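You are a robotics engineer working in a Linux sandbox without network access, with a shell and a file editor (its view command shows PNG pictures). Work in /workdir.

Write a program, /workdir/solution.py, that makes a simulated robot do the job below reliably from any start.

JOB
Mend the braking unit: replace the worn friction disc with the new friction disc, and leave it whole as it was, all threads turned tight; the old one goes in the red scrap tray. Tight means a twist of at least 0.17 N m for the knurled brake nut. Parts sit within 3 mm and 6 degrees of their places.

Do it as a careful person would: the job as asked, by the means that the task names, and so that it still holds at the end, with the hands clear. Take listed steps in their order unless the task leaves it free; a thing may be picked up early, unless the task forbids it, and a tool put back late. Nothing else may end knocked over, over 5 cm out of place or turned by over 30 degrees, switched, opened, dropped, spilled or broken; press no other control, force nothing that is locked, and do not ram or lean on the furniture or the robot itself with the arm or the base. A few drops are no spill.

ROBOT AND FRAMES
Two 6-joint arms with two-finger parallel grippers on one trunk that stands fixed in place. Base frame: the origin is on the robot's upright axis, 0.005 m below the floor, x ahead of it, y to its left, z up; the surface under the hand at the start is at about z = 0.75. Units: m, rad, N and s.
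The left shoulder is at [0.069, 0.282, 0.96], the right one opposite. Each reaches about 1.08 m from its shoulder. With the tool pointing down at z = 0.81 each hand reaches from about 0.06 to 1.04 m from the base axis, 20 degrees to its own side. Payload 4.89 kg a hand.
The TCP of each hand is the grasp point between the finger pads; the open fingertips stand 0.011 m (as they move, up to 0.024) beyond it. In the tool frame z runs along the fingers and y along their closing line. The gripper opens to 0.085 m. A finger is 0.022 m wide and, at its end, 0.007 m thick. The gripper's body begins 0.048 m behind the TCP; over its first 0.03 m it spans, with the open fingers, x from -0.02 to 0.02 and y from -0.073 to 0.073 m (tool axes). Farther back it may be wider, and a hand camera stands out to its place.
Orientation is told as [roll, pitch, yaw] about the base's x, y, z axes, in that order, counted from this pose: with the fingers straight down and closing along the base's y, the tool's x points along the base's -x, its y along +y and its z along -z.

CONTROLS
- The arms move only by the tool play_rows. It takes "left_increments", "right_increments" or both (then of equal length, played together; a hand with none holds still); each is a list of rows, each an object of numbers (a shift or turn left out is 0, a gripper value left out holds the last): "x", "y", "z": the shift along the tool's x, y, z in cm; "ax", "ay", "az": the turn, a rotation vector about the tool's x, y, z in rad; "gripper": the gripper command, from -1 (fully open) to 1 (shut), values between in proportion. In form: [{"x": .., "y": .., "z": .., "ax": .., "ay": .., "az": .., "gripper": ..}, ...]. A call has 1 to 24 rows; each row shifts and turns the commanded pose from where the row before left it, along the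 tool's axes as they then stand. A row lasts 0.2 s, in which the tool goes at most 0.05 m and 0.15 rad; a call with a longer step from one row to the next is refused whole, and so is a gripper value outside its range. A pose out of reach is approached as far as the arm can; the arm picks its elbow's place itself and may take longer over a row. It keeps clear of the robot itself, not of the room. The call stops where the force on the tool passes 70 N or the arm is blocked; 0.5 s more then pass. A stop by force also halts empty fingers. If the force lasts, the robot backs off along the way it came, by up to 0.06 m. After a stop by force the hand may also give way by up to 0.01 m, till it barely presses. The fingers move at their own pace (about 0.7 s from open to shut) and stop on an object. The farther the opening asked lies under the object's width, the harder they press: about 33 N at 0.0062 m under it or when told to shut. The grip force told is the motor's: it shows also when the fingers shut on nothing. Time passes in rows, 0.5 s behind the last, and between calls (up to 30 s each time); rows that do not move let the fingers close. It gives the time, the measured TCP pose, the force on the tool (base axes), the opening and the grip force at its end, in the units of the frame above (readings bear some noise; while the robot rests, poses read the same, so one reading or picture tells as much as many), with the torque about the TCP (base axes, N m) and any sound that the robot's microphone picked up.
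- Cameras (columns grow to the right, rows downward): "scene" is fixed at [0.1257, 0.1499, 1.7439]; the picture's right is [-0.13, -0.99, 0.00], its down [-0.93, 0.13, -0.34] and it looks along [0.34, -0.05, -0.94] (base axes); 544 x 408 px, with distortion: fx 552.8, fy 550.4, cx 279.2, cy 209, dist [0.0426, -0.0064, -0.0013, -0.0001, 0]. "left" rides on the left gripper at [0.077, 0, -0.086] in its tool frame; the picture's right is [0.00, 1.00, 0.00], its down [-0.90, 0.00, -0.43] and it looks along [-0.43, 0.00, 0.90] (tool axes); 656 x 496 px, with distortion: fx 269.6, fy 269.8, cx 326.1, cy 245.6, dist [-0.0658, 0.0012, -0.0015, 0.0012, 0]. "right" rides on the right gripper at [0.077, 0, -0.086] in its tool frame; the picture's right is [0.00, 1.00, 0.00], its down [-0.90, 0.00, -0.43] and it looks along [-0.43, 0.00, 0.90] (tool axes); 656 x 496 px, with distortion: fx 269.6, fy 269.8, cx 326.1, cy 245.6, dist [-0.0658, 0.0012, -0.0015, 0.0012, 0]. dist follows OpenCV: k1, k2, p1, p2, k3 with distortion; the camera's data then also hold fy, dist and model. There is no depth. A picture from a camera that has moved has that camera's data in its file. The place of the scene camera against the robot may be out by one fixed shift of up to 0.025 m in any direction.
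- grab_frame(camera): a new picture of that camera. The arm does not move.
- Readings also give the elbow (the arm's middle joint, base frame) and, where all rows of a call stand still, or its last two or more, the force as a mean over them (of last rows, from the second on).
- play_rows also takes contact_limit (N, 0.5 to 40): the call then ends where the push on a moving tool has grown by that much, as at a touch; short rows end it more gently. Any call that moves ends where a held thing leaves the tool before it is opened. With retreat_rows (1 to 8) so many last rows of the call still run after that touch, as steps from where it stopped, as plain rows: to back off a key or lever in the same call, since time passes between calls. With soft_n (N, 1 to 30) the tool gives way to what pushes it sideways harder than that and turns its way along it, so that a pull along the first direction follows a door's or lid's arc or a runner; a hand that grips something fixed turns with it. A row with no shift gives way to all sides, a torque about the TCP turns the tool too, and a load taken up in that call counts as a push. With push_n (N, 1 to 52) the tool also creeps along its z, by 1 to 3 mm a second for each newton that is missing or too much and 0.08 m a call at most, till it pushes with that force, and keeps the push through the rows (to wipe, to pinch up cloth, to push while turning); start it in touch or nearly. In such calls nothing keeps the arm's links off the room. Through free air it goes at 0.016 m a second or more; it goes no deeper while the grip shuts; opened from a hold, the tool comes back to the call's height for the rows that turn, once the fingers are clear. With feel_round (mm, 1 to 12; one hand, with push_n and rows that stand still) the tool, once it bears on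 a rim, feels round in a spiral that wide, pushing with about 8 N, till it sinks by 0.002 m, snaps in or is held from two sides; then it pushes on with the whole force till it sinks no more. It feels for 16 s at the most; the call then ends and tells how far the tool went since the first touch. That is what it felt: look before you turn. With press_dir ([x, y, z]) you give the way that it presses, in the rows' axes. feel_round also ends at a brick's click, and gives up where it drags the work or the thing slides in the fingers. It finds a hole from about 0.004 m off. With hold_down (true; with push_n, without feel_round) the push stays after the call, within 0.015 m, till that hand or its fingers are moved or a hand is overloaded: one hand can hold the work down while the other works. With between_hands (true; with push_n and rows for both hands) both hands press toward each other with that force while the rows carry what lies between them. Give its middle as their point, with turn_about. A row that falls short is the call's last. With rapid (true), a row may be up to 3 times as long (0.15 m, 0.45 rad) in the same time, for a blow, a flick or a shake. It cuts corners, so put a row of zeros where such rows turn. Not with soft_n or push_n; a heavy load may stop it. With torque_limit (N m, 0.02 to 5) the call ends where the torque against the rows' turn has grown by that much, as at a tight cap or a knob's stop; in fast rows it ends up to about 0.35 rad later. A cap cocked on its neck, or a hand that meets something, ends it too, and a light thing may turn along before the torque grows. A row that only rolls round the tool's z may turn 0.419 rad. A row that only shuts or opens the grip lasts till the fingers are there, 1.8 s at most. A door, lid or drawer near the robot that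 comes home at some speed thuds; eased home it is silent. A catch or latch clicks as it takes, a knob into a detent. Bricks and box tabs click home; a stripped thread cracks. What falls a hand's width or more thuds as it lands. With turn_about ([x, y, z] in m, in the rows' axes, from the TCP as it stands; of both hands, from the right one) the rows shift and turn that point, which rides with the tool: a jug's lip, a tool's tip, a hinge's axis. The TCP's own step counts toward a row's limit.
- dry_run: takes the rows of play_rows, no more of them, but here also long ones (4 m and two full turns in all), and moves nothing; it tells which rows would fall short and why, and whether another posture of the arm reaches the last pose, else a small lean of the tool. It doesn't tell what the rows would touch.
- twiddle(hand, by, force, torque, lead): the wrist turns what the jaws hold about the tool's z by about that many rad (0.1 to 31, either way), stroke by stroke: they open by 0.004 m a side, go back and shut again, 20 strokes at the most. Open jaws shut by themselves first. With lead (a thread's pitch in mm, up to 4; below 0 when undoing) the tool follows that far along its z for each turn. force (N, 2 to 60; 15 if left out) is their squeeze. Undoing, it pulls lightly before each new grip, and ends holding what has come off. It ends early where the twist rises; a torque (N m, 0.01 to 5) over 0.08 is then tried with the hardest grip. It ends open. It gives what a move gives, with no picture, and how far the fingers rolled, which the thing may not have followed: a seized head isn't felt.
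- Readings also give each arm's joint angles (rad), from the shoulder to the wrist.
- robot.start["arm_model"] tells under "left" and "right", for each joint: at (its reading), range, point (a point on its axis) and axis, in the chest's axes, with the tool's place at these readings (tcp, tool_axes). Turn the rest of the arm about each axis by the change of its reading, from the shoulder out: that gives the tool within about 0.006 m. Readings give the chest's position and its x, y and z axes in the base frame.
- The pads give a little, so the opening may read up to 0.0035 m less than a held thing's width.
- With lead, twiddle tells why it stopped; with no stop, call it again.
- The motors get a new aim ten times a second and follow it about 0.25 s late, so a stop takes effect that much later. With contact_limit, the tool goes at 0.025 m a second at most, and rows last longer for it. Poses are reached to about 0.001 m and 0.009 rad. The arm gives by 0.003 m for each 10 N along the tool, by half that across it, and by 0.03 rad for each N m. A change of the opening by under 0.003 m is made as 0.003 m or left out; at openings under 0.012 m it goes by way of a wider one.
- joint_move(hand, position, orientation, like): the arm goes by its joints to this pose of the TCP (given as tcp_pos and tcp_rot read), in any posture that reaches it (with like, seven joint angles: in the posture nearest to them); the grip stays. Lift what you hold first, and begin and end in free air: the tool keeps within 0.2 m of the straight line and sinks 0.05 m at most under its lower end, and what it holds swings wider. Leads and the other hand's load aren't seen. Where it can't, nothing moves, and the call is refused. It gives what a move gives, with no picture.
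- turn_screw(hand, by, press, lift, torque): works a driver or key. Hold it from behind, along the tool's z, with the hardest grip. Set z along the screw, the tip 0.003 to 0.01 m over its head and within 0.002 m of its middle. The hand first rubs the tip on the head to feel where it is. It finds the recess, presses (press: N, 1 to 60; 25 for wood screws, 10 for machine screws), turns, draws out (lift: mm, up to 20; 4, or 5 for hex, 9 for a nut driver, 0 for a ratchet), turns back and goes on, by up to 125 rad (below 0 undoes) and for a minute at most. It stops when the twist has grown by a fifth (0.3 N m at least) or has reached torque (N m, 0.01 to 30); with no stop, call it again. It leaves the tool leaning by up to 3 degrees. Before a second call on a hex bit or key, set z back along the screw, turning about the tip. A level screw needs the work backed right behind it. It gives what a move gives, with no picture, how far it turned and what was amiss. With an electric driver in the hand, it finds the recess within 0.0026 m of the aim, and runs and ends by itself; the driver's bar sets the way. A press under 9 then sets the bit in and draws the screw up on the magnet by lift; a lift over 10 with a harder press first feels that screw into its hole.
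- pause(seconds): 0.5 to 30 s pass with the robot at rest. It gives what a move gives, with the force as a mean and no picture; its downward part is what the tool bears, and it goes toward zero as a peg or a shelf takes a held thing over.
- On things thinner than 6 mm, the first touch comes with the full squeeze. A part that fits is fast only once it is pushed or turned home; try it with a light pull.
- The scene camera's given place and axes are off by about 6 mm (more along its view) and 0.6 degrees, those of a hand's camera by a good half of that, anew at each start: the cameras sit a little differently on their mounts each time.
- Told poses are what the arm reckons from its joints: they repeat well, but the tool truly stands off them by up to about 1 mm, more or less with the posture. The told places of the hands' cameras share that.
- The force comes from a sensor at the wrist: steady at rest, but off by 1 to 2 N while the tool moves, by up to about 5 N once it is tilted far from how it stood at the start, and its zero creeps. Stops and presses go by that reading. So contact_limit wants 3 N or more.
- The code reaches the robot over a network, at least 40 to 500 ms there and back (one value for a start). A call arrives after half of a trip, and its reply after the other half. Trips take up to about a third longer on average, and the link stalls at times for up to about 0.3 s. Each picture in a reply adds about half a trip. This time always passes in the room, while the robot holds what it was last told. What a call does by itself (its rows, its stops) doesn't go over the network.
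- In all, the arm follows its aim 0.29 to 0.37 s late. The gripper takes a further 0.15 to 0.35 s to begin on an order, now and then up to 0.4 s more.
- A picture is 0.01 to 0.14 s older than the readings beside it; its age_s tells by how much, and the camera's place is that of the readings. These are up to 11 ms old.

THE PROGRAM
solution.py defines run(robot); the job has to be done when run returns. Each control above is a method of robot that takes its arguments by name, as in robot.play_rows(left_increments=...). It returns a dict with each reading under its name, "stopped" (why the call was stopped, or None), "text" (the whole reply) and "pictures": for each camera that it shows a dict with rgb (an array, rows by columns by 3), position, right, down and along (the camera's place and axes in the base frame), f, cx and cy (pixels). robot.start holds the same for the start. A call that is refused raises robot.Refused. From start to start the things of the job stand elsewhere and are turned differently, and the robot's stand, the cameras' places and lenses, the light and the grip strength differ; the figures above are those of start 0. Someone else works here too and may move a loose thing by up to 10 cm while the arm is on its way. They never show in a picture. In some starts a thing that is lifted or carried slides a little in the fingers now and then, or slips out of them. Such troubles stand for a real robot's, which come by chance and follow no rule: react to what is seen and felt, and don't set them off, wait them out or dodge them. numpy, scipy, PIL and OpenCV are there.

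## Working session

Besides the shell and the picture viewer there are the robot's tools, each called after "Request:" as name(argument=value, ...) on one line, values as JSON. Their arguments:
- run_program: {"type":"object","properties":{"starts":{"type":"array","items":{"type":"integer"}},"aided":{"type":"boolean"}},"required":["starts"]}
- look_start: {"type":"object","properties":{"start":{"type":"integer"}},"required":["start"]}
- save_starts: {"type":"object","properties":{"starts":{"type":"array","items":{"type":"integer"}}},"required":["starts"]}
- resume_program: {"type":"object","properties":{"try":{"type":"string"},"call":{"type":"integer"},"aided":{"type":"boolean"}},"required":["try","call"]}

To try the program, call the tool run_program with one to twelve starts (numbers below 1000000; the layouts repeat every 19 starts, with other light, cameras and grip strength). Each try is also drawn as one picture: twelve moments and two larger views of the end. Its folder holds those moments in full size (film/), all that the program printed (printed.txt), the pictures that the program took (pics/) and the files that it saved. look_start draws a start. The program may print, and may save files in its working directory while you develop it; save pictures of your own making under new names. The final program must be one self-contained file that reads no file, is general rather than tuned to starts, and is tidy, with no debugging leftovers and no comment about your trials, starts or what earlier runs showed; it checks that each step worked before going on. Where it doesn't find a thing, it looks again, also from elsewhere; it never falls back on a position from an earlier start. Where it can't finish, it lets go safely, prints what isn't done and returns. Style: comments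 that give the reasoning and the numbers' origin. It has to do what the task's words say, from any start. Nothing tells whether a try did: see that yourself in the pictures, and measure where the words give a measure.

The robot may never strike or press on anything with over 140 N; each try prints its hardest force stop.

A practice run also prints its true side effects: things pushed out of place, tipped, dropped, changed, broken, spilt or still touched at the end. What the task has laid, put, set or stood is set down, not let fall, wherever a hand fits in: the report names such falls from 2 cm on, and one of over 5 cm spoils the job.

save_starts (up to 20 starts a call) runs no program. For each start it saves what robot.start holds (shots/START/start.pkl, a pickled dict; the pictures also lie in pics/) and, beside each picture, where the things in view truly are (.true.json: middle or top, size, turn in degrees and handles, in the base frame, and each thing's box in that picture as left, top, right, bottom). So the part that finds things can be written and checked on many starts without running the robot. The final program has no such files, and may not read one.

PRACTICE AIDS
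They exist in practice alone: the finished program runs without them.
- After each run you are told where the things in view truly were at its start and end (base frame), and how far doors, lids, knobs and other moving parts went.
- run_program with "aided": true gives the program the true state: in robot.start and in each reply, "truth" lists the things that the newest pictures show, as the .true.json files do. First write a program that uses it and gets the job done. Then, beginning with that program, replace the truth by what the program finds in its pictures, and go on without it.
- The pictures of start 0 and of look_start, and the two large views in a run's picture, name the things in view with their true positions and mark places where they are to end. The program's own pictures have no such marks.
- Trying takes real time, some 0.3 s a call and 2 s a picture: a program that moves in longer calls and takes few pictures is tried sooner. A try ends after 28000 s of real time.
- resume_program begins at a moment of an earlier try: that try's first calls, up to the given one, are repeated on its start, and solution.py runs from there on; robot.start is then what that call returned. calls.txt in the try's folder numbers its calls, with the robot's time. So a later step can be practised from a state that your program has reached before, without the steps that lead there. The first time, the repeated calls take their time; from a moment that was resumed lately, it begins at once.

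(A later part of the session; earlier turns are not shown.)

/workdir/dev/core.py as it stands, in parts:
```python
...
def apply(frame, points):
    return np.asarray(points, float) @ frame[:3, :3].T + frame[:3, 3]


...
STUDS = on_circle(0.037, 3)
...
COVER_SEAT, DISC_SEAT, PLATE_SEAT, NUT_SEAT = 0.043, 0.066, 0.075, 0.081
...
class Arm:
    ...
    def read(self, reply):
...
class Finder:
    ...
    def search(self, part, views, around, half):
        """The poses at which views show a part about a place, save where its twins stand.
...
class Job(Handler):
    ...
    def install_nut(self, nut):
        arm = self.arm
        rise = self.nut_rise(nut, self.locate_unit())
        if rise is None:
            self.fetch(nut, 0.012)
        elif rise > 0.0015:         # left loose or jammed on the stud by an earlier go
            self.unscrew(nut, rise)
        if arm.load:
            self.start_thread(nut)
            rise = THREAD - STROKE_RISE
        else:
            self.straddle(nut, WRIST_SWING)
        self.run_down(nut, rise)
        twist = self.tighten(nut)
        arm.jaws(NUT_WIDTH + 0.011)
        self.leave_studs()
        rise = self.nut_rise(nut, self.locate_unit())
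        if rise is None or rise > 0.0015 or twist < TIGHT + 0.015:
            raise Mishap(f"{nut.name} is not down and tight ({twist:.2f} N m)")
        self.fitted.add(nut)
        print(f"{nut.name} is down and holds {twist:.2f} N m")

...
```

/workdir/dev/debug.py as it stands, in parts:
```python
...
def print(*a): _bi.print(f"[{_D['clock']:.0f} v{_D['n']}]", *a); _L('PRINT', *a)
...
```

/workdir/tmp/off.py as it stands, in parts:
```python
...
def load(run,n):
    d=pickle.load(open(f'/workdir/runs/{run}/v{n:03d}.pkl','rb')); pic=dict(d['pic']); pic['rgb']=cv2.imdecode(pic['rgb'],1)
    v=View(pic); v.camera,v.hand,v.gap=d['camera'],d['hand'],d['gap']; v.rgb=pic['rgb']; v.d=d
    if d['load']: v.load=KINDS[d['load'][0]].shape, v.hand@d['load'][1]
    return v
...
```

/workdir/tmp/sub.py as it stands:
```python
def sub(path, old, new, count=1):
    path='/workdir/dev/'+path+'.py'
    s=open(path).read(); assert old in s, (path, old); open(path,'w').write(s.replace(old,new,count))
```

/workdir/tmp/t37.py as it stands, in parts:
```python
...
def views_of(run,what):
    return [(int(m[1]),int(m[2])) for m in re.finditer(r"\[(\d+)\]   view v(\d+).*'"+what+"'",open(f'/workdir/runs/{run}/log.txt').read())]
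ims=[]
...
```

```bash
cd /workdir && cat dev/p2_vision.py; cat dev/debug.py; ls runs/026_start137/pics | tail -30
```

```text
# ---------------------------------------------------------------------------------------- vision

SEEN = 0.55     # the share of an outline that has to be found; chance gives about a quarter


class View:
    """A picture with its camera.  A hand's view also knows the hand's pose and what it holds."""

    def __init__(self, picture):
        self.image = cv2.GaussianBlur(np.asarray(picture["rgb"], np.float32), (0, 0), 0.7)
        self.camera = pose(picture["position"], Rotation.from_matrix(
            np.c_[picture["right"], picture["down"], picture["along"]]).as_rotvec())
        self.focal = np.array([picture["f"], picture.get("fy", picture["f"])])
        self.centre = np.array([picture["cx"], picture["cy"]])
        self.distortion = picture.get("dist", np.zeros(5))
        self.hand = self.gap = self.load = None

    def project(self, points, nudge=None):
        """Pixels of base-frame points; what is behind or far beside the camera falls outside."""
        camera = self.camera if nudge is None else self.camera @ nudge
        local = (points - camera[:3, 3]) @ camera[:3, :3]
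        x, y = (local[:, :2] / np.maximum(local[:, 2:], 1e-3)).T
        k1, k2, p1, p2, k3 = self.distortion
        r2 = x * x + y * y
        gain = 1 + r2 * (k1 + r2 * (k2 + r2 * k3))
        pixels = np.c_[x * gain + 2 * p1 * x * y + p2 * (r2 + 2 * x * x),
                       y * gain + 2 * p2 * x * y + p1 * (r2 + 2 * y * y)] * self.focal + self.centre
        pixels[(local[:, 2] < 0.01) | (r2 > 4)] = -1000
        return pixels

    def sample(self, pixels):
        return cv2.remap(self.image, pixels.astype(np.float32), None, cv2.INTER_LINEAR,
                         borderMode=cv2.BORDER_REPLICATE)

    def shows(self, points, past_load=True):
        """Which points lie in the picture, not behind the gripper nor behind what it holds."""
        pixels = self.project(points)
        size = np.array(self.image.shape[1::-1])
        shown = np.all((pixels > 3) & (pixels < size - 4), axis=1)
        if self.hand is None:
            return shown
        to_hand = np.linalg.inv(self.hand)
        local, eye = apply(to_hand, points), apply(to_hand, self.camera[:3, 3])
        # Follow each ray through the fingers' two sides; 30 mm over the TCP the palm begins.
        for side in (FINGER_HALF_WIDTH, -FINGER_HALF_WIDTH):
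            share = np.clip((side - local[:, 0]) / (eye[0] - local[:, 0] + 1e-9), 0, 1)
            x, y, z = (local + share[:, None] * (eye - local)).T
            outward, above_tip = np.abs(y) - self.gap / 2, z + fingertip(self.gap)
            finger = (above_tip > -0.001) & (outward > -0.0008) & (outward < thickness(above_tip) + 0.002)
            shown &= ~((np.abs(x) < FINGER_HALF_WIDTH + 1e-4) & (finger | (z > 0.03)))
        if past_load and self.load is not None:
            shape, frame = self.load
            to_load = np.linalg.inv(frame)
            shown &= ~shape.hides(apply(to_load, points), apply(to_load, self.camera[:3, 3]))
        return shown

    def plan(self, grid):
        """The colours at a grid of base-frame points, and which of them are in sight."""
        points = grid.reshape(-1, 3)
        colours = self.sample(self.project(points).reshape(*grid.shape[:2], 2))
        return colours, self.shows(points).reshape(grid.shape[:2])

    def edges(self, shape, frame, reach, held):
        """Look `reach` pixels to both sides of each visible outline sample for an edge.

        Gives the samples' numbers, the edges' pixels, the outline's normals in the picture, and
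        how far off each edge lies (infinite where there is none).
        """
        index, outward = shape.outline(relative(frame, self.camera)[:3, 3])
        shown = self.shows(apply(frame, shape.points[index]), past_load=not held)
        index, outward = index[shown], outward[shown]
        if len(index) == 0:
            return index, np.zeros((0, 2)), np.zeros((0, 2)), np.zeros(0)
        pixels, ahead, outside = (self.project(apply(frame, shape.points[index] + 1e-4 * way))
                                  for way in (0, shape.tangents[index], outward))
        along = (ahead - pixels) / (np.linalg.norm(ahead - pixels, axis=1, keepdims=True) + 1e-12)
        normal = along[:, ::-1] * (1, -1)
        normal *= np.sign(((outside - pixels) * normal).sum(1))[:, None]

        offsets = np.arange(-reach - 0.5, reach + 0.75, 0.5)
        line = pixels[:, None] + offsets[:, None] * normal[:, None]
        across = (self.sample(line - normal[:, None]) - self.sample(line + normal[:, None])) / 2
        lengthwise = (self.sample(line - along[:, None]) - self.sample(line + along[:, None])) / 2
        tints = shape.tints[index, None]
        size = np.linalg.norm(across, axis=2)
        strength = np.where(tints.any(axis=2), (across * tints).sum(2), size)

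        # An edge is a peak of the gradient that stands over the grain (3 grey levels a pixel) and
        # runs the outline's way.  The root keeps a strong neighbour from outbidding a near edge.
        before, middle, after = strength[:, :-2], strength[:, 1:-1], strength[:, 2:]
        aligned = (np.linalg.norm(lengthwise, axis=2) < 0.7 * size)[:, 1:-1]
        peaks = (middle >= before) & (middle > after) & (middle > 3) & aligned
        merit = peaks * np.sqrt(np.abs(middle)) * np.exp(-0.5 * (offsets[1:-1] / reach) ** 2)
        best = np.arange(len(index)), merit.argmax(1)
        bend = np.minimum(before[best] - 2 * middle[best] + after[best], -1e-6)
        offset = offsets[1:-1][best[1]] + np.clip(0.25 * (before[best] - after[best]) / bend, -0.5, 0.5)
        return index, pixels + offset[:, None] * normal, normal, np.where(peaks[best], offset, np.inf)


def match(shape, frame, views, held=False, reach=1.0, doubt=0):
    """The share of the visible outline that has an edge within `reach` pixels of its place.

    `doubt` adds so many misses to each view, which favours a pose that explains more edges.
    """
    offsets = np.concatenate([view.edges(shape, frame, reach, held)[3] for view in views])
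    count = max(len(offsets) + doubt * len(views), 0.3 * np.sum(shape.facing > 0))
    return float(np.sum(np.abs(offsets) < reach) / count)


def fit_with_camera(shape, frame, views, freedom, camera_freedom, axes=np.eye(3), held=False,
                    reaches=(7, 5, 3, 2, 1.5, 1.5)):
    """Move a shape, and the camera on its mount, till the outlines lie on the edges in the views.

    `freedom` is how far the shape may be expected to shift and turn along and about `axes`, and
    `camera_freedom` the same for the camera.  Gives the shape's pose and the camera's correction.
    """
    scale = np.r_[freedom, camera_freedom]
    free = np.flatnonzero(scale)
    pivot = apply(frame, (0, 0, shape.points[:, 2].max()))

    def unpack(values):
        full = np.zeros(12)
        full[free] = values * scale[free]
        moved = pose(pivot + axes @ full[:3], axes @ full[3:6]) @ pose(-pivot) @ frame
        return moved, pose(full[6:9], full[9:])

    def misses(values, found):
        moved, nudge = unpack(values)
        return np.concatenate([
            ((view.project(apply(moved, shape.points[index]), nudge) - pixels) * normal).sum(1)
            for view, (index, pixels, normal) in zip(views, found)])

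    values = np.zeros(len(free))
    for reach in reaches:
        moved, nudge = unpack(values)
        found = []
        for view in views:
            # Nudging the camera is the same as moving the shape the opposite way before it.
            seen = view.camera @ relative(view.camera @ nudge, moved)
            *columns, offset = view.edges(shape, seen, reach, held)
            found.append([column[np.isfinite(offset)] for column in columns])
        for _ in range(3):
            miss = misses(values, found)
            slopes = np.array([(misses(values + step, found) - miss) / 1e-3
                               for step in 1e-3 * np.eye(len(free))])
            weighted = slopes / (1 + (miss / (0.3 * reach)) ** 2)   # Cauchy: stray edges fade out
            values -= np.linalg.solve(weighted @ slopes.T + np.eye(len(free)), weighted @ miss + values)
    return unpack(values)


def fit(shape, frame, views, freedom, **options):
    return fit_with_camera(shape, frame, views, freedom, np.zeros(6), **options)[0]


def level_grid(centre, z, half, step):
    ticks = np.arange(-half, half, step)
    x, y = np.meshgrid(centre[0] + ticks, centre[1] + ticks)
    return np.dstack([x, y, np.full_like(x, z)])


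def patch_score(kind, colours, shown, step):
    """How well a patch of the kind's colour and size stands out at each place of a plan."""
    size = int((1.3 * kind.radius + 0.01) / step)
    radii = np.hypot(*np.mgrid[-size:size + 1, -size:size + 1]) * step
    inside, around = radii < kind.radius, (radii > 1.15 * kind.radius + 0.004) & (radii < size * step)
    likely = (kind.colour(colours) * shown).astype(np.float32)
    return cv2.filter2D(likely, -1, inside / inside.sum() - around / around.sum())


def rim_score(kind, colours, shown, step, squashes):
    """How much of a rim of the kind's size runs round each place of a plan.

    Bare metal mirrors the room and has no colour of its own.  Edges are compared by twice their
    angle, so that light on dark counts like dark on light; a tilted rim is a squashed circle.
    """
    slopes = sum(cv2.Sobel(colours, -1, *way, scale=1 / 8) * unit for way, unit in (((1, 0), 1), ((0, 1), 1j)))
    edges = (slopes ** 2).sum(2)
    edges = edges * shown / (np.abs(edges) + 50)
    size = int(kind.radius / step) + 2
    y, x = np.mgrid[-size:size + 1, -size:size + 1] * step
    scores = []
    for squash in squashes:
        for turn in np.exp(1j * np.arange(0, np.pi, np.pi / 6 if squash < 1 else np.pi)):
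            place = (x + 1j * y) / turn
            weight = np.exp(-((np.hypot(place.real, place.imag / squash) - kind.radius) / step) ** 2)
            wanted = np.exp(2j * np.angle((place.real + 1j * place.imag / squash ** 2) * turn))
            scores.append(sum(cv2.filter2D(part(edges).astype(np.float32), -1, part(wanted) * weight / weight.sum())
                              for part in (np.real, np.imag)))
    return np.max(scores, axis=0)


def proposals(kind, views, zone, tumbled):
    """Likely places of a thing's middle in a zone: a centre, a half width and heights over that.

    Of several views two have to agree, which rules out the pictures on the standing leaflet.
    """
    (x, y, z), half, rises = zone
    step = 0.003
    rate = patch_score
    if kind.colour is grey:
        rate = partial(rim_score, squashes=(1, 0.88, 0.76, 0.62) if tumbled else (1,))
    grids = np.array([level_grid((x, y), z + kind.middle[2] + rise, half, step) for rise in rises])
    score = np.array([np.sort([rate(kind, *view.plan(grid), step) for view in views], axis=0)[-2:][0]
                      for grid in grids])
    for _ in range(10 if tumbled else 6):
        best = np.unravel_index(score.argmax(), score.shape)
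        if score[best] < 0.15:
            return
        yield grids[best]
        score[np.linalg.norm((grids - grids[best]) * (1, 1, 0.4), axis=3) < 0.01 + 0.3 * kind.radius] = 0


def attitudes(steepest):
    """Turns that point a thing's axis to all sides, half a radian apart, up to this tilt."""
    for tilt in np.arange(0, min(steepest, np.pi) + 0.01, np.pi / 6):
        for way in np.linspace(0, 2 * np.pi, 1 + int(4 * np.pi * np.sin(tilt)), endpoint=False):
            yield tilt * np.cos(way), tilt * np.sin(way), 0


def refine(kind, frame, views, loose):
    """The pose near a guess that fits the views best; a loose thing may also rise and tilt.

    The round outlines go first, as they look alike at any turn; of the turns that look alike in
    all outlines, the one nearest to the guess is taken.
    """
    freedom = [0.02, 0.02, 0.01 * loose, 0.2 * loose, 0.2 * loose, 0.2]
    if kind.rounds:
        frame = fit(kind.rounds, frame, views, freedom)
    if kind.period:
        turns = [frame @ upright((0, 0, 0), turn)
                 for turn in np.arange(-kind.period / 2, kind.period / 2, 0.05)]
        reach = 2.0 if kind.rounds else 7.0
        frame = max(turns, key=lambda turned: match(kind.shape, turned, views, reach=reach))
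        frame = fit(kind.shape, frame, views, freedom, reaches=(2 * reach, reach, 2, 1.5, 1.5))
    if loose:
        # The tilt is the least sure figure: a thing that fits about as well at rest is at rest.
        rest = min(kind.rests, key=lambda tilt: abs(tilt - tilt_of(frame)))
        middle = apply(frame, kind.middle)
        level = fit(kind.shape, pose(middle, tipping(frame, rest)) @ pose(-middle) @ frame, views,
                    [0.02, 0.02, 0.01, 0, 0, 0.2], reaches=(3, 2, 1.5))
        if match(kind.shape, level, views) > match(kind.shape, frame, views) - 0.06:
            return level
    return frame


def is_seen(kind, frame, views):
    """Whether two of the views, or the only one, show such outlines with such a colour inside."""
    inside = apply(frame, ring(0.7 * kind.radius, kind.middle[2], count=24)[:, :3])
    votes = [match(kind.shape, frame, [view]) > SEEN
             and kind.colour(view.sample(view.project(inside)[None])).mean() > 0.4 for view in views]
    return sum(votes) >= min(2, len(views))


def detect(kind, views, zones, yaw=0.0, loose=True, tumbled=False):
    """The poses of the things of a kind in some zones, the best seen first.

    A thing that has tumbled may lean on something, by up to 65 degrees from a way it would rest.
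    """
    def merit(frame, reach=1.0):
        return match(kind.shape, frame, views, reach=reach, doubt=30)

    steepest = max(kind.rests) + 1.13 if tumbled else 0.5
    found = []
    for place in (place for zone in zones for place in proposals(kind, views, zone, tumbled)):
        guesses = [pose(place, turn) @ upright(-kind.middle, yaw) for turn in attitudes(steepest)]
        if kind.rounds:
            guesses = [fit(kind.rounds, guess, views, [0.02, 0.02, 0.005 * loose, 0, 0, 0], reaches=(9, 5))
                       for guess in guesses]
        guesses = sorted(guesses, key=partial(merit, reach=2.0))[-4:]
        found += [frame for frame in (refine(kind, guess, views, loose) for guess in guesses)
                  if is_seen(kind, frame, views) and tilt_of(frame) < steepest
                  and abs(apply(frame, kind.middle)[2] - place[2]) < 0.015 + 0.7 * kind.radius]
    if found and tumbled:   # the two ends of a round part look much alike
        found.append(refine(kind, max(found, key=merit) @ pose(kind.height * UP, (np.pi, 0, 0)), views, loose))
    distinct = []
    for frame in sorted(found, key=merit, reverse=True):
        middle = apply(frame, kind.middle)
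        if all(np.linalg.norm(apply(other, kind.middle) - middle) > 1.5 * kind.radius for other in distinct):
            distinct.append(frame)
    return distinct


def detect_leaflet(views, centre):
    """The pose of the leaflet that faces the robot near a point of the table, or None."""
    def merit(frame, reach=2.0):
        return match(LEAFLET.shape, frame, views, reach=reach, doubt=30)

    zone = centre, 0.5, (PICTURE_HEIGHT,)
    guesses = [upright(place, yaw) @ pose(turn=(LEAFLET_SLOPE, 0, 0)) for view in views
               for place in proposals(LEAFLET, [view], zone, False) for yaw in np.arange(-np.pi, 0, 0.05)]
    frames = [fit(LEAFLET.shape, guess, views, [0.02, 0.02, 0.005, 0, 0, 0.2], reaches=(12, 9, 7, 5, 3, 2))
              for guess in sorted(guesses, key=partial(merit, reach=7.0))[-6:]]
    # Set on the wrong red picture, half of the outline still fits.
    return max((frame for frame in frames if match(LEAFLET.shape, frame, views, reach=2.0) > 0.62),
               key=merit, default=None)


def bare_table(views, grid, sample):
    """Where some view shows a grid on the table to be bare, and where it is in sight at all.

    Bare table is smooth, and has the hue that prevails in a sample of the grid.
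    """
    plans = [view.plan(grid) for view in views]
    table = np.median(np.vstack([colours[shown & sample] for colours, shown in plans]), axis=0)
    bare = []
    for colours, shown in plans:
        hue = np.linalg.norm(shares(colours) - shares(table), axis=2)
        light = colours.sum(2) / table.sum()
        rough = cv2.morphologyEx(light, cv2.MORPH_GRADIENT, np.ones((3, 3), np.uint8))
        bare.append(shown & (hue < 0.04) & (light > 0.5) & (rough < 0.14))
    return np.any(bare, axis=0), np.any([shown for _, shown in plans], axis=0)



# ======== development wrapper (not part of the final program)
import pickle as _pk, time as _tm, functools as _ft, builtins as _bi, traceback as _tb
np.set_printoptions(precision=4, suppress=True, linewidth=200)
_D = dict(n=0, truth=[], clock=0, t0=_tm.time(), job=None, hook=None, last=None)
_log = open('log.txt', 'w')
def _L(*a): _bi.print(f"[{_D['clock']:.0f}]", *a, file=_log, flush=True)
def print(*a): _bi.print(f"[{_D['clock']:.0f} v{_D['n']}]", *a); _L('PRINT', *a)
def _f(fr): return None if fr is None else f"{fr[:3,3]} y{np.degrees(yaw_of(fr)):.1f} t{np.degrees(tilt_of(fr)):.1f}"
_NAMES = {id(COVER): 'red brake cover', id(NUT): 'knurled brake nut', id(PLATE): 'pressure plate', id(NEW_DISC): 'new friction disc', id(WORN_DISC): 'worn friction disc', id(TRAY): 'red scrap tray'}
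def _err(kind, fr):
    if fr is None: return ''
    name = _NAMES.get(id(kind), 'braking unit'); h = 0.09 if name == 'braking unit' else 0.025 if kind is TRAY else kind.height
    c = apply(fr, (0, 0, h / 2)); ts = [t for t in _D['truth'] or [] if t['name'] == name and 'centre' in t]
    if not ts: return ''
    t = min(ts, key=lambda t: np.linalg.norm(c - t['centre'])); per = np.pi if kind is None else kind.period or 1e-6
    return f"ERR {np.round((c - t['centre']) * 1000, 1)} yaw {np.degrees(wrap(yaw_of(fr) - np.radians(t['yaw']), per)):.1f} truetilt {t['tilt']}"
class _Rob:
    def __init__(s, r): s.r = r; s.start = r.start; s.Refused = r.Refused
    def grab_frame(s, camera):
        d = s.r.grab_frame(camera=camera); _D['truth'] = d.get('truth'); _D['pic'] = d['pictures'][camera]; return d
    def __getattr__(s, n):
        def raw(**k):
            d = getattr(s.r, n)(**k); _D['clock'] = d['clock']; _D['last'] = d
            ex = [l[:150] for l in d['text'].split('\n') if not l.startswith(('left_', 'right_', 'chest', 'clock', 'left joints', 'right joints'))]
            _L('   .', n, {a: (len(b) if isinstance(b, list) else b) for a, b in k.items()}, d['left_tcp_pos'], d['left_tcp_rot'], 'F', d['left_ft_force'], 'Tz', d['left_torque'][2], 'gap', d['left_finger_gap'], d['left_grasp_force'], 'q6', d['left_joint angles'][-1], ex or '')
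            j = _D['job']
            if j and j.arm.load and d.get('truth'):
                h = pose(d['left_tcp_pos'], Rotation.from_euler('xyz', d['left_tcp_rot']).as_rotvec()); old = _D['truth']; _D['truth'] = d['truth']
                _L('   . held', _err(j.arm.load.kind, h @ j.arm.grip)); _D['truth'] = old
            return d
        return (lambda **k: _D['hook'](raw, k)) if _D['hook'] else raw
def _wrap(cls, name, after):
    f = getattr(cls, name)
    def g(self, *a, **k):
        r = f(self, *a, **k); after(self, r, *a); return r
    setattr(cls, name, g)
def _look(arm, v):
    _D['n'] += 1; j = _D['job']; pic = dict(_D['pic']); pic['rgb'] = cv2.imencode('.png', np.asarray(pic['rgb'], np.uint8))[1]
    _pk.dump(dict(pic=pic, camera=v.camera, hand=v.hand, gap=v.gap, load=arm.load and (_NAMES[id(arm.load.kind)], arm.grip), truth=_D['truth'], clock=_D['clock'], unit=j.unit, leaflet=j.leaflet, table=j.table,
                  fitted=[p.name for p in j.fitted], frames={p.name: p.frame for p in j.parts}), open(f"v{_D['n']:03d}.pkl", 'wb'))
    _L(f"  view v{_D['n']:03d}", [x.name for x in _tb.extract_stack() if x.name not in ('g', 'look', '_look', 'look_from', '<genexpr>', '<listcomp>')][-2:])
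def _q(kind, fr, views, **k): return [round(match(kind.shape, fr, [v], **k), 2) for v in views]
_wrap(Arm, 'look', _look)
_wrap(Job, 'calibrate', lambda j, r: _L('calibrated', j.arm.correction[:3, 3], turn_of(j.arm.correction), 'table', round(j.table, 4), _err(COVER, j.cover.frame)))
_wrap(Job, 'find_leaflet', lambda j, r: _L('leaflet', _f(j.leaflet), [(np.round(relative(upright(np.array(t['centre']) - 0.1325 * UP, np.radians(t['yaw'])), j.leaflet)[:3, 3] - (-0.022, -0.051, 0.077), 3)) for t in _D['truth'] or [] if t['name'] == 'brake leaflet' and j.leaflet is not None]))
_wrap(Job, 'past_leaflet', lambda j, r, a, b, h: r > h and _L('DETOUR', round(r - h, 3), a[:3, 3], b[:3, 3], j.arm.load and j.arm.load.name))
_wrap(Job, 'inspect', lambda j, r, p, g: _L('inspect', p.name, r, *((_f(p.frame), _q(p.kind, p.frame, j.close_views), _err(p.kind, p.frame)) if r else ())))
_wrap(Job, 'search', lambda j, r, p, vs, *a: _L('search', p.name, [(_f(x), _q(p.kind, x, vs), _err(p.kind, x)) for x in r]))
_wrap(Job, 'sight_unit', lambda j, r, v: _L('unit', r, _f(j.unit), 'q', _q(j.unit_kind(), j.unit, [v]), _err(None, j.unit)))
_wrap(Job, 'check_grip', lambda j, r, v: _L('grip', j.arm.load.name, 'slid', r, _f(j.arm.grip), 'q', _q(j.arm.load.kind, v.hand @ j.arm.grip, [v], held=True), _err(j.arm.load.kind, v.hand @ j.arm.grip)))
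_wrap(Job, 'plan_grasp', lambda j, r, p, *a: _L('grasp', p.name, _f(r[0]), r[1], 'hand', _f(p.frame @ r[0]), 'room', round(j.clearance(p.frame @ r[0], r[1] + OPENING, p), 4)))
_wrap(Job, 'placing', lambda j, r, s: _L('placing', j.arm.load.name, len(s), 'hand', _f(r), 'part', _f(r @ j.arm.grip)))
_wrap(Job, 'nut_rise', lambda j, r, n, v: _L('rise', n.name, r and round(r * 1000, 2), _q(NUT, raised(j.seat(n), r or 0), [v], reach=2.0)))
_wrap(Job, 'is_seated', lambda j, r, p, v: _L('seated', p.name, r, _q(p.kind, j.seat(p), [v], reach=1.5), _err(p.kind, j.seat(p))))
_wrap(Job, 'attempt', lambda j, r, t, *a: _L('=== done' if r else '=== FAILED', t, 'real', round(_tm.time() - _D['t0'])))
def run(robot):
    j = _D['job'] = Job(_Rob(robot)); j.run()
706_left.json
706_left.png
710_left.json
710_left.png
738_left.json
738_left.png
772_left.json
772_left.png
776_left.json
776_left.png
804_left.json
804_left.png
837_left.json
837_left.png
841_left.json
841_left.png
869_left.json
869_left.png
902_left.json
902_left.png
906_left.json
906_left.png
933_left.json
933_left.png
966_left.json
966_left.png
970_left.json
970_left.png
998_left.json
998_left.png
```

```bash
cd /workdir && ls runs/026_start137/pics/*.png | sed 's/.*\///' | sort -n | tr '\n' ' '; cat runs/026_start137/pics/998_left.json; grep grab runs/026_start137/calls.txt | sed -n 60,100p | tr '\n' ';'; cat tmp/mont.py; cat dev/p3_arm.py
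```

```text
000_left.png 000_right.png 000_scene.png 005_left.png 009_left.png 013_left.png 015_left.png 018_left.png 022_left.png 026_left.png 034_left.png 036_left.png 039_left.png 043_left.png 046_left.png 050_left.png 052_left.png 055_left.png 059_left.png 061_left.png 065_left.png 068_left.png 070_left.png 074_left.png 078_left.png 090_left.png 098_left.png 102_left.png 105_left.png 136_left.png 143_left.png 147_left.png 177_left.png 184_left.png 188_left.png 217_left.png 223_left.png 227_left.png 237_left.png 244_left.png 247_left.png 249_left.png 251_left.png 259_left.png 262_left.png 269_left.png 271_left.png 273_left.png 276_left.png 278_left.png 280_left.png 282_left.png 287_left.png 295_left.png 303_left.png 305_left.png 307_left.png 310_left.png 312_left.png 316_left.png 322_left.png 330_left.png 332_left.png 334_left.png 336_left.png 338_left.png 342_left.png 351_left.png 384_left.png 386_left.png 389_left.png 391_left.png 393_left.png 398_left.png 406_left.png 448_left.png 450_left.png 453_left.png 455_left.png 457_left.png 462_left.png 470_left.png 506_left.png 510_left.png 538_left.png 572_left.png 577_left.png 605_left.png 639_left.png 643_left.png 671_left.png 706_left.png 710_left.png 738_left.png 772_left.png 776_left.png 804_left.png 837_left.png 841_left.png 869_left.png 902_left.png 906_left.png 933_left.png 966_left.png 970_left.png 998_left.png 1034_left.png 1038_left.png 1065_left.png 1100_left.png 1104_left.png 1132_left.png 1165_left.png 1169_left.png 1197_left.png 1231_left.png {"position": [0.4553, 0.0646, 0.9923], "right": [-0.698, -0.7161, 0.0007], "down": [-0.6464, 0.6303, 0.4301], "along": [-0.3085, 0.2998, -0.9028], "f": 269.6, "cx": 326.1, "cy": 245.6, "fy": 269.8, "dist": [-0.0658, 0.0012, -0.0015, 0.0012, 0], "model": "radial", "age_s":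 0.049}285 638.1 s grab_frame;287 642.0 s grab_frame;289 646.2 s grab_frame;291 650.4 s grab_frame;295 658.8 s grab_frame;303 672.4 s grab_frame;334 757.7 s grab_frame;336 759.3 s grab_frame;339 766.0 s grab_frame;341 770.1 s grab_frame;343 774.3 s grab_frame;347 782.4 s grab_frame;355 797.5 s grab_frame;395 891.8 s grab_frame;397 893.4 s grab_frame;400 898.2 s grab_frame;402 902.4 s grab_frame;404 906.6 s grab_frame;408 914.7 s grab_frame;416 928.1 s grab_frame;450 1016.9 s grab_frame;454 1021.3 s grab_frame;481 1098.3 s grab_frame;514 1187.5 s grab_frame;518 1191.8 s grab_frame;545 1269.1 s grab_frame;578 1357.8 s grab_frame;582 1362.2 s grab_frame;609 1438.7 s grab_frame;643 1527.5 s grab_frame;647 1532.0 s grab_frame;674 1609.2 s grab_frame;707 1696.3 s grab_frame;711 1700.7 s grab_frame;738 1777.2 s grab_frame;770 1862.6 s grab_frame;774 1867.0 s grab_frame;801 1943.8 s grab_frame;833 2032.2 s grab_frame;837 2036.7 s grab_frame;864 2113.6 s grab_frame;import sys,cv2,numpy as np,pickle
# usage: mont.py out cols scale [rot] files...
out,cols,sc=sys.argv[1],int(sys.argv[2]),float(sys.argv[3])
fs=sys.argv[4:]; rot=False; crop=None
while fs[0]=='rot' or fs[0].startswith('crop='):
    if fs[0]=='rot': rot=True
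    else: crop=list(map(int,fs[0][5:].split(',')))
    fs=fs[1:]
ims=[]
for f in fs:
    im=cv2.imread(f) if not f.endswith('pkl') else cv2.imdecode(pickle.load(open(f,'rb'))['pic']['rgb'],1)[...,::-1].copy()
    if crop: im=im[crop[1]:crop[3],crop[0]:crop[2]]
    if rot: im=im[::-1,::-1].copy()
    im=cv2.resize(im,None,fx=sc,fy=sc,interpolation=cv2.INTER_CUBIC if sc>1 else cv2.INTER_AREA)
    if ims and im.shape!=ims[0].shape: im=cv2.resize(im,ims[0].shape[1::-1])
    cv2.putText(im,'/'.join(f.split('/')[-2:]),(3,14),0,0.5,(0,255,255),1); ims.append(im)
while len(ims)%cols: ims.append(ims[0]*0)
cv2.imwrite(out,np.vstack([np.hstack(ims[i:i+cols]) for i in range(0,len(ims),cols)]))

# ---------------------------------------------------------------------------------------- the arm
# A hand's frame is its TCP with the orientation as the robot tells it: with the fingers down its
# z points up, the jaws close along its y, and the camera sits on its -x side.

TO_TOOL = np.array([-1.0, 1.0, -1.0])
FINGER_HALF_WIDTH = 0.011
HOUSING_RADIUS = 0.065  # of the wrist, where it joins the forearm
FULL_GAP = 0.085
SHUT = 0.006            # nothing but the cover's wall is held by less
WRIST_SWING = 2.8       # the last joint's stops are at 3.05 rad
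MOST_LEAN = 0.92        # leaning farther toward the shoulder, the wrist's housing nears the table

# Where the left arm would meet the robot itself, as dry_run tells it, with 20 mm or more to spare.
NEAREST = 0.16          # the forearm's end, out from the shoulder's axis
RIGHTMOST = -1.05       # the arm's heading, short of the right upper arm
TRUNK = [(0, 0, 0.02, -1, -0.135, (0.15, 0.56))]    # in the chest's frame

Posture = namedtuple("Posture", "heading radius stretch wrist housing")


def fingertip(gap):
    """How far the tips stand beyond the TCP: 11 mm open, 24 mm shut, swinging on 57 mm links."""
    return 0.024 - 0.057 + np.sqrt(0.057 ** 2 - (gap / 2 - 0.0055) ** 2)


def thickness(above_tip):
    """A finger is 7 mm thick at its end; from 12 mm above that its linkage spreads outward."""
    return 0.007 + 0.8 * np.maximum(above_tip - 0.012, 0)


@cache
def hand_balls(gap):
    """Balls (x, y, z, radius) that stand for the fingers' edges, the knuckles, palm and camera."""
    finger = np.array([(x * FINGER_HALF_WIDTH, gap / 2 + y, above - fingertip(gap), 0)
                       for above in np.arange(0, 0.037, 0.004) for y in (0, thickness(above))
                       for x in np.linspace(-1, 1, 7)] + [(0, 0.052, 0.055, 0.024)])
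    return np.vstack([finger, finger * (1, -1, 1, 1), (0, 0, 0.11, 0.058), (-0.08, 0, 0.095, 0.032)])


def lowest_point(hand, gap):
    balls = hand_balls(gap)
    return np.min(apply(hand, balls[:, :3])[:, 2] - balls[:, 3])


class Mishap(Exception):
    """A step went wrong in a way that a fresh look and another go may put right."""


class Arm:
    """One arm: straight moves to poses, the jaws and the hand's camera."""

    def __init__(self, robot, side):
        self.robot, self.side = robot, side
        self.load = self.grip = None    # the part that the jaws carry, and its pose in the hand
        self.read(robot.start)
        self.aim = self.hand            # rows count from the commanded pose, so that is kept track of
        self.told_mount = relative(self.hand, View(robot.start["pictures"][side]).camera)
        self.correction = np.eye(4)

        model = robot.start["arm_model"][side]
        point, across = np.array(model["point"]), np.array(model["axis"][1])
        self.chest = pose(robot.start["chest position"])
        self.base = apply(self.chest, point[0])
        self.side_offset = (point[0] - point[6]) @ across
        self.wrist_link = abs((point[6] - point[5]) @ np.array(model["axis"][5]))
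        self.hand_length = (point[5] - model["tcp"]) @ self.hand[:3, 2]
        links = np.cross(point[[3, 4]] - point[[1, 3]], across)
        self.span = np.linalg.norm(links, axis=1).sum() - 0.005     # keeps the elbow a little bent

    def read(self, reply):
        def reading(name):
            return reply[f"{self.side}_{name}"]
        self.hand = pose(reading("tcp_pos"), Rotation.from_euler("xyz", reading("tcp_rot")).as_rotvec())
        self.gap, self.wrist = reading("finger_gap"), reading("joint angles")[-1]
        self.push, self.twist, self.text = reading("ft_force")[2], reading("torque")[2], reply["text"]
        if self.load:
            self.load.frame = self.hand @ self.grip

    def posture(self, hand):
        """For a pose of the hand: the arm's heading, how far the forearm ends from the shoulder's axis
        and from the shoulder, the last joint's angle, and points along the wrist's housing."""
        wrist = apply(hand, (0, 0, self.hand_length)) - self.base
        heading = np.arctan2(wrist[1], wrist[0]) + np.arcsin(
            np.clip(self.side_offset / np.hypot(*wrist[:2]), -1, 1))
        across = np.array([-np.sin(heading), np.cos(heading), 0])
        outward = np.cross(across, hand[:3, 2])
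        outward /= np.linalg.norm(outward) + 1e-12
        fifth = wrist - self.wrist_link * outward
        fourth = fifth + self.side_offset * across
        return Posture(heading, fourth[0] * across[1] - fourth[1] * across[0], np.linalg.norm(fourth),
                       np.arctan2(-outward @ hand[:3, 1], outward @ hand[:3, 0]),
                       self.base + np.linspace(fifth, fourth + 0.05 * across, 4))

    def reaches(self, hand):
        """Whether the arm can take a pose.  It leans far only toward its shoulder, over known table."""
        heading, radius, stretch, wrist, _ = self.posture(hand)
        ahead, aside, up = relative(upright((0, 0, 0), heading), hand)[:3, 2]
        return (heading > RIGHTMOST and radius > NEAREST and stretch < self.span and abs(wrist) < 3.0
                and up > np.cos(MOST_LEAN) and max(ahead, abs(aside)) < 0.38)

    def facing(self, position, wrist=0.0):
        """The hand at a position, fingers down, with the last joint at this angle."""
        return upright(position, self.posture(upright(position)).heading + wrist)

    def within_reach(self, hand):
        """The pose itself, or a near one at its height that the arm reaches."""
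        for _ in range(6):
            heading, radius, stretch, *_ = self.posture(hand)
            lack = max(NEAREST - radius, 0) - max(stretch - self.span, 0)
            hand = pose((lack * np.cos(heading), lack * np.sin(heading), 0)) @ hand
        return upright(self.base, max(RIGHTMOST - heading, 0)) @ pose(-self.base) @ hand

    def row_to(self, target):
        """The row that takes the aim to a pose, rounded as the robot does so as not to drift."""
        step = relative(self.aim, target)
        shift, turn = np.round(step[:3, 3], 4), np.round(turn_of(step), 3)
        self.aim = self.aim @ pose(shift, turn)
        values = np.r_[shift * TO_TOOL * 100, turn * TO_TOOL]
        return dict(zip(("x", "y", "z", "ax", "ay", "az"), values.tolist()))

    def lose_load(self):
        part, self.load = self.load, None
        part.lost = True
        raise Mishap(f"{part.name} has slipped out of the fingers")

    def play(self, rows, **options):
        """Play rows; True if they ended early at the touch or the twist that was asked for."""
        for first in range(0, len(rows), 24):
            reply = self.robot.play_rows(**{f"{self.side}_increments": rows[first:first + 24]}, **options)
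            before = self.gap
            self.read(reply)
            stopped = "the arm falls short of its aim" if "out of reach" in self.text else reply["stopped"]
            if stopped:
                self.aim = self.hand
            if self.load and (self.gap < SHUT < before or "left the tool" in self.text):
                self.lose_load()
            if stopped:
                if "asked" not in stopped:
                    raise Mishap(stopped)
                return True
        return False

    def move(self, target, step=0.04, settle=False):
        """Go straight to a pose, easing in and out, turning the way the last joint allows."""
        start = self.aim
        before, after = self.posture(start), self.posture(target)
        swing = after.wrist - self.wrist + wrap(after.heading - before.heading)
        swing += wrap(yaw_of(target) - yaw_of(start) - swing)
        tilt, new_tilt = (-tipping(frame, 0) for frame in (start, target))
        shift = target[:3, 3] - start[:3, 3]
        need = max(np.linalg.norm(shift) / step, np.linalg.norm([swing, *(new_tilt - tilt)]) / 0.12)
        paces = np.ones(1) if need < 0.3 else np.r_[0.35, np.ones(int(need + 0.3)), 0.35]
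        rows = [self.row_to(pose(start[:3, 3] + s * shift, tilt + s * (new_tilt - tilt))
                            @ upright((0, 0, 0), yaw_of(start) + s * swing))
                for s in np.cumsum(paces) / paces.sum()]
        self.play(rows + [{"x": 0.0}] * (2 if settle else 0))
        # At rest in free air the hand is where it is told to be, give or take the joints' friction.
        error = relative(self.aim, self.hand)
        if settle and (np.linalg.norm(error[:3, 3]) > 0.0007 or np.linalg.norm(turn_of(error)) > 0.006):
            self.aim = self.hand

    def feel(self, shift, force, fine=0.003):
        """Shift the hand till it meets a force; True if it did.  The last stretch goes slowly."""
        start, length = self.aim, np.linalg.norm(shift)
        way, coarse = shift / length, max(length - fine, 0)
        marks = np.r_[np.linspace(0, coarse, int(np.ceil(coarse / 0.008)) + 1)[1:],
                      np.linspace(coarse, length, int(np.ceil((length - coarse) / 0.0015)) + 1)[1:]]
        touched = self.play([self.row_to(pose(way * s) @ start) for s in marks], contact_limit=force)
        if touched:
            self.aim = pose(way * ((self.hand[:3, 3] - start[:3, 3]) @ way)) @ start
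        return touched

    def roll_rows(self, angle, rise=0.0, step=0.4):
        """Rows that turn the hand about its own axis; counter-clockwise from above is positive."""
        start, count = self.aim, max(1, int(np.ceil(abs(angle) / step - 0.03)))
        return [self.row_to(start @ upright((0, 0, rise * s), angle * s))
                for s in np.arange(1, count + 1) / count]

    @staticmethod
    def jaw_rows(gap):
        return [{"gripper": float(np.clip(1 - 2 * gap / FULL_GAP, -1, 1))}]

    def jaws(self, gap):
        self.load = None
        if abs(self.gap - gap) > 0.003:
            self.play(self.jaw_rows(gap))

    def look(self):
        view = View(self.robot.grab_frame(camera=self.side)["pictures"][self.side])
        view.hand, view.gap = view.camera @ np.linalg.inv(self.told_mount), self.gap
        view.camera = view.camera @ self.correction
        if self.load:
            view.load = self.load.kind.shape, view.hand @ self.grip
        return view
```

```bash
cd /workdir && P=runs/026_start137/pics; python3 tmp/mont.py tmp/m.png 3 1.6 crop=168,110,488,350 $P/102_left.png $P/384_left.png $P/448_left.png $P/506_left.png $P/510_left.png $P/572_left.png
```

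```text
(no output)
```

View /workdir/tmp/m.png

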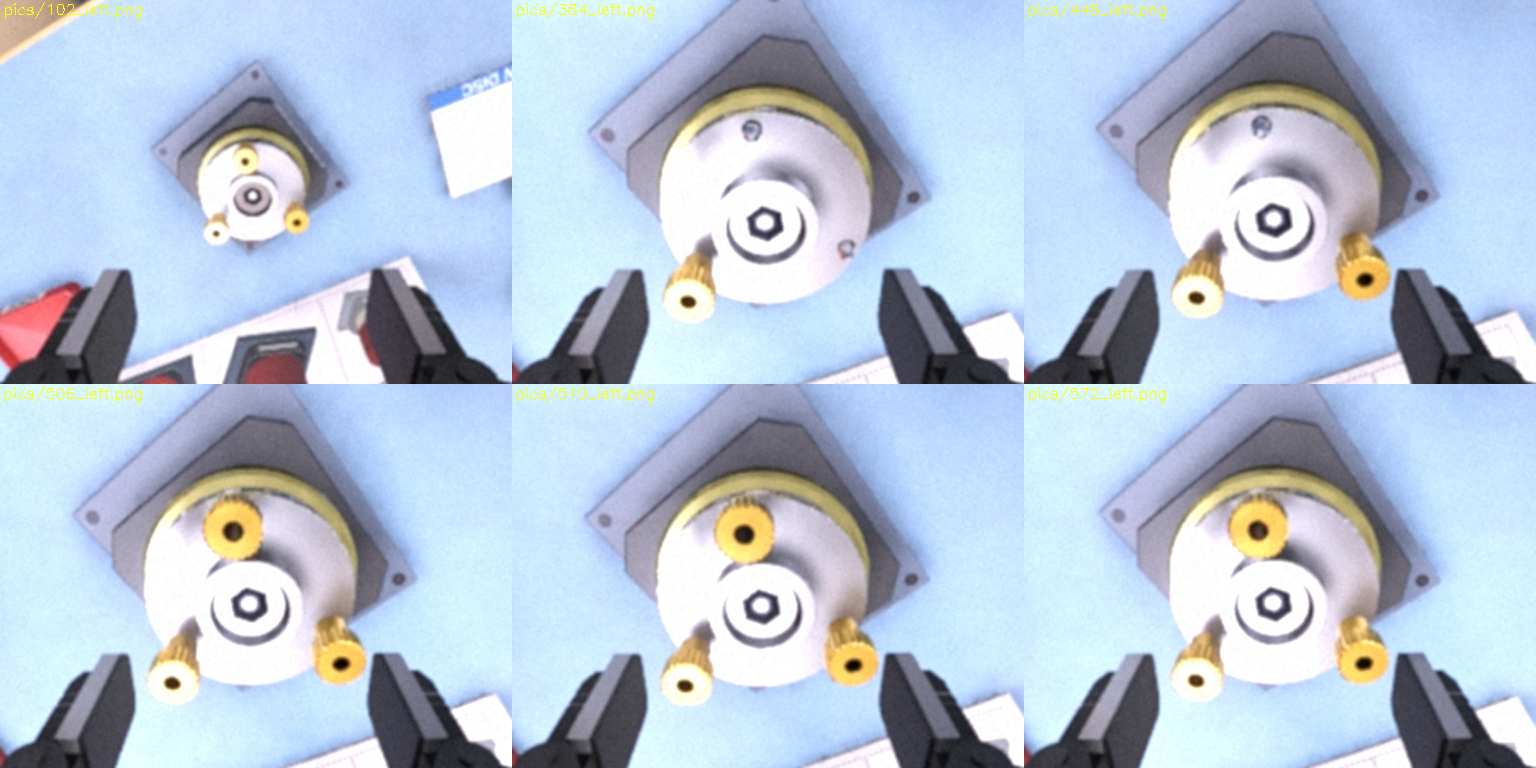

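```bash
cd /workdir && cat tmp/t14.py | head -50; cat > tmp/t40.py <<'E'
import sys,glob,re,pickle,numpy as np
sys.path.insert(0,'/workdir/dev')
from core import *
rows=[]
for r in sorted(glob.glob('/workdir/runs/0[12][0-9]_start*/log.txt')):
    if int(r.split('/')[-2][:3])<17: continue
    L=open(r).read().split('\n'); v=None
    for i,l in enumerate(L):
        m=re.search(r'view v(\d+)',l)
        if m: v=int(m[1])
        m=re.search(r'rise nut (\d) (\S+) \[(\S+)\]',l)
        if m and m[2]!='None' and any('holds' in x or 'not down' in x for x in L[i+1:i+3]):
            try: d=pickle.load(open(r.replace('log.txt',f'v{v:03d}.pkl'),'rb'))
            except FileNotFoundError: continue
            p=apply(d['unit'],(*STUDS[int(m[1])-1],NUT_SEAT+0.026)); e=d['camera'][:3,3]-p
            rows.append((np.degrees(np.arctan2(np.hypot(*e[:2]),e[2])),float(m[2]),float(m[3])))
a=np.array(rows); print(len(a))
for lo in range(10,50,5):
    s=a[(a[:,0]>=lo)&(a[:,0]<lo+5)]
    if len(s): print(lo,len(s),'rise mean %.2f sd %.2f min %.2f max %.2f  q min %.2f'%(s[:,1].mean(),s[:,1].std(),s[:,1].min(),s[:,1].max(),s[:,2].min()))
E
python3 tmp/t40.py
```

```text
__name__='x'
exec(open('/workdir/tmp/t7.py').read())
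import re
def job_at(run,n):
    v=load(run,n); j,_=mk(0); j.unit,j.table=v.d['unit'],v.d['table']
    for p in j.parts: p.frame=v.d['frames'][p.name]
    j.fitted={p for p in j.parts if p.name in v.d['fitted']}
    return j,v
_ja=job_at
def job_at(run,n):
    j,v=_ja(run,n); j.leaflet=v.d.get('leaflet'); return j,v
189
15 22 rise mean 0.27 sd 0.56 min -1.06 max 1.43  q min 0.86
20 34 rise mean 0.03 sd 0.46 min -1.33 max 1.13  q min 0.81
25 16 rise mean -0.33 sd 0.42 min -1.19 max 0.52  q min 0.81
30 33 rise mean -0.18 sd 0.27 min -0.78 max 0.30  q min 0.84
35 45 rise mean -0.26 sd 0.22 min -0.68 max 0.33  q min 0.81
40 39 rise mean -0.18 sd 0.20 min -0.55 max 0.29  q min 0.83
```

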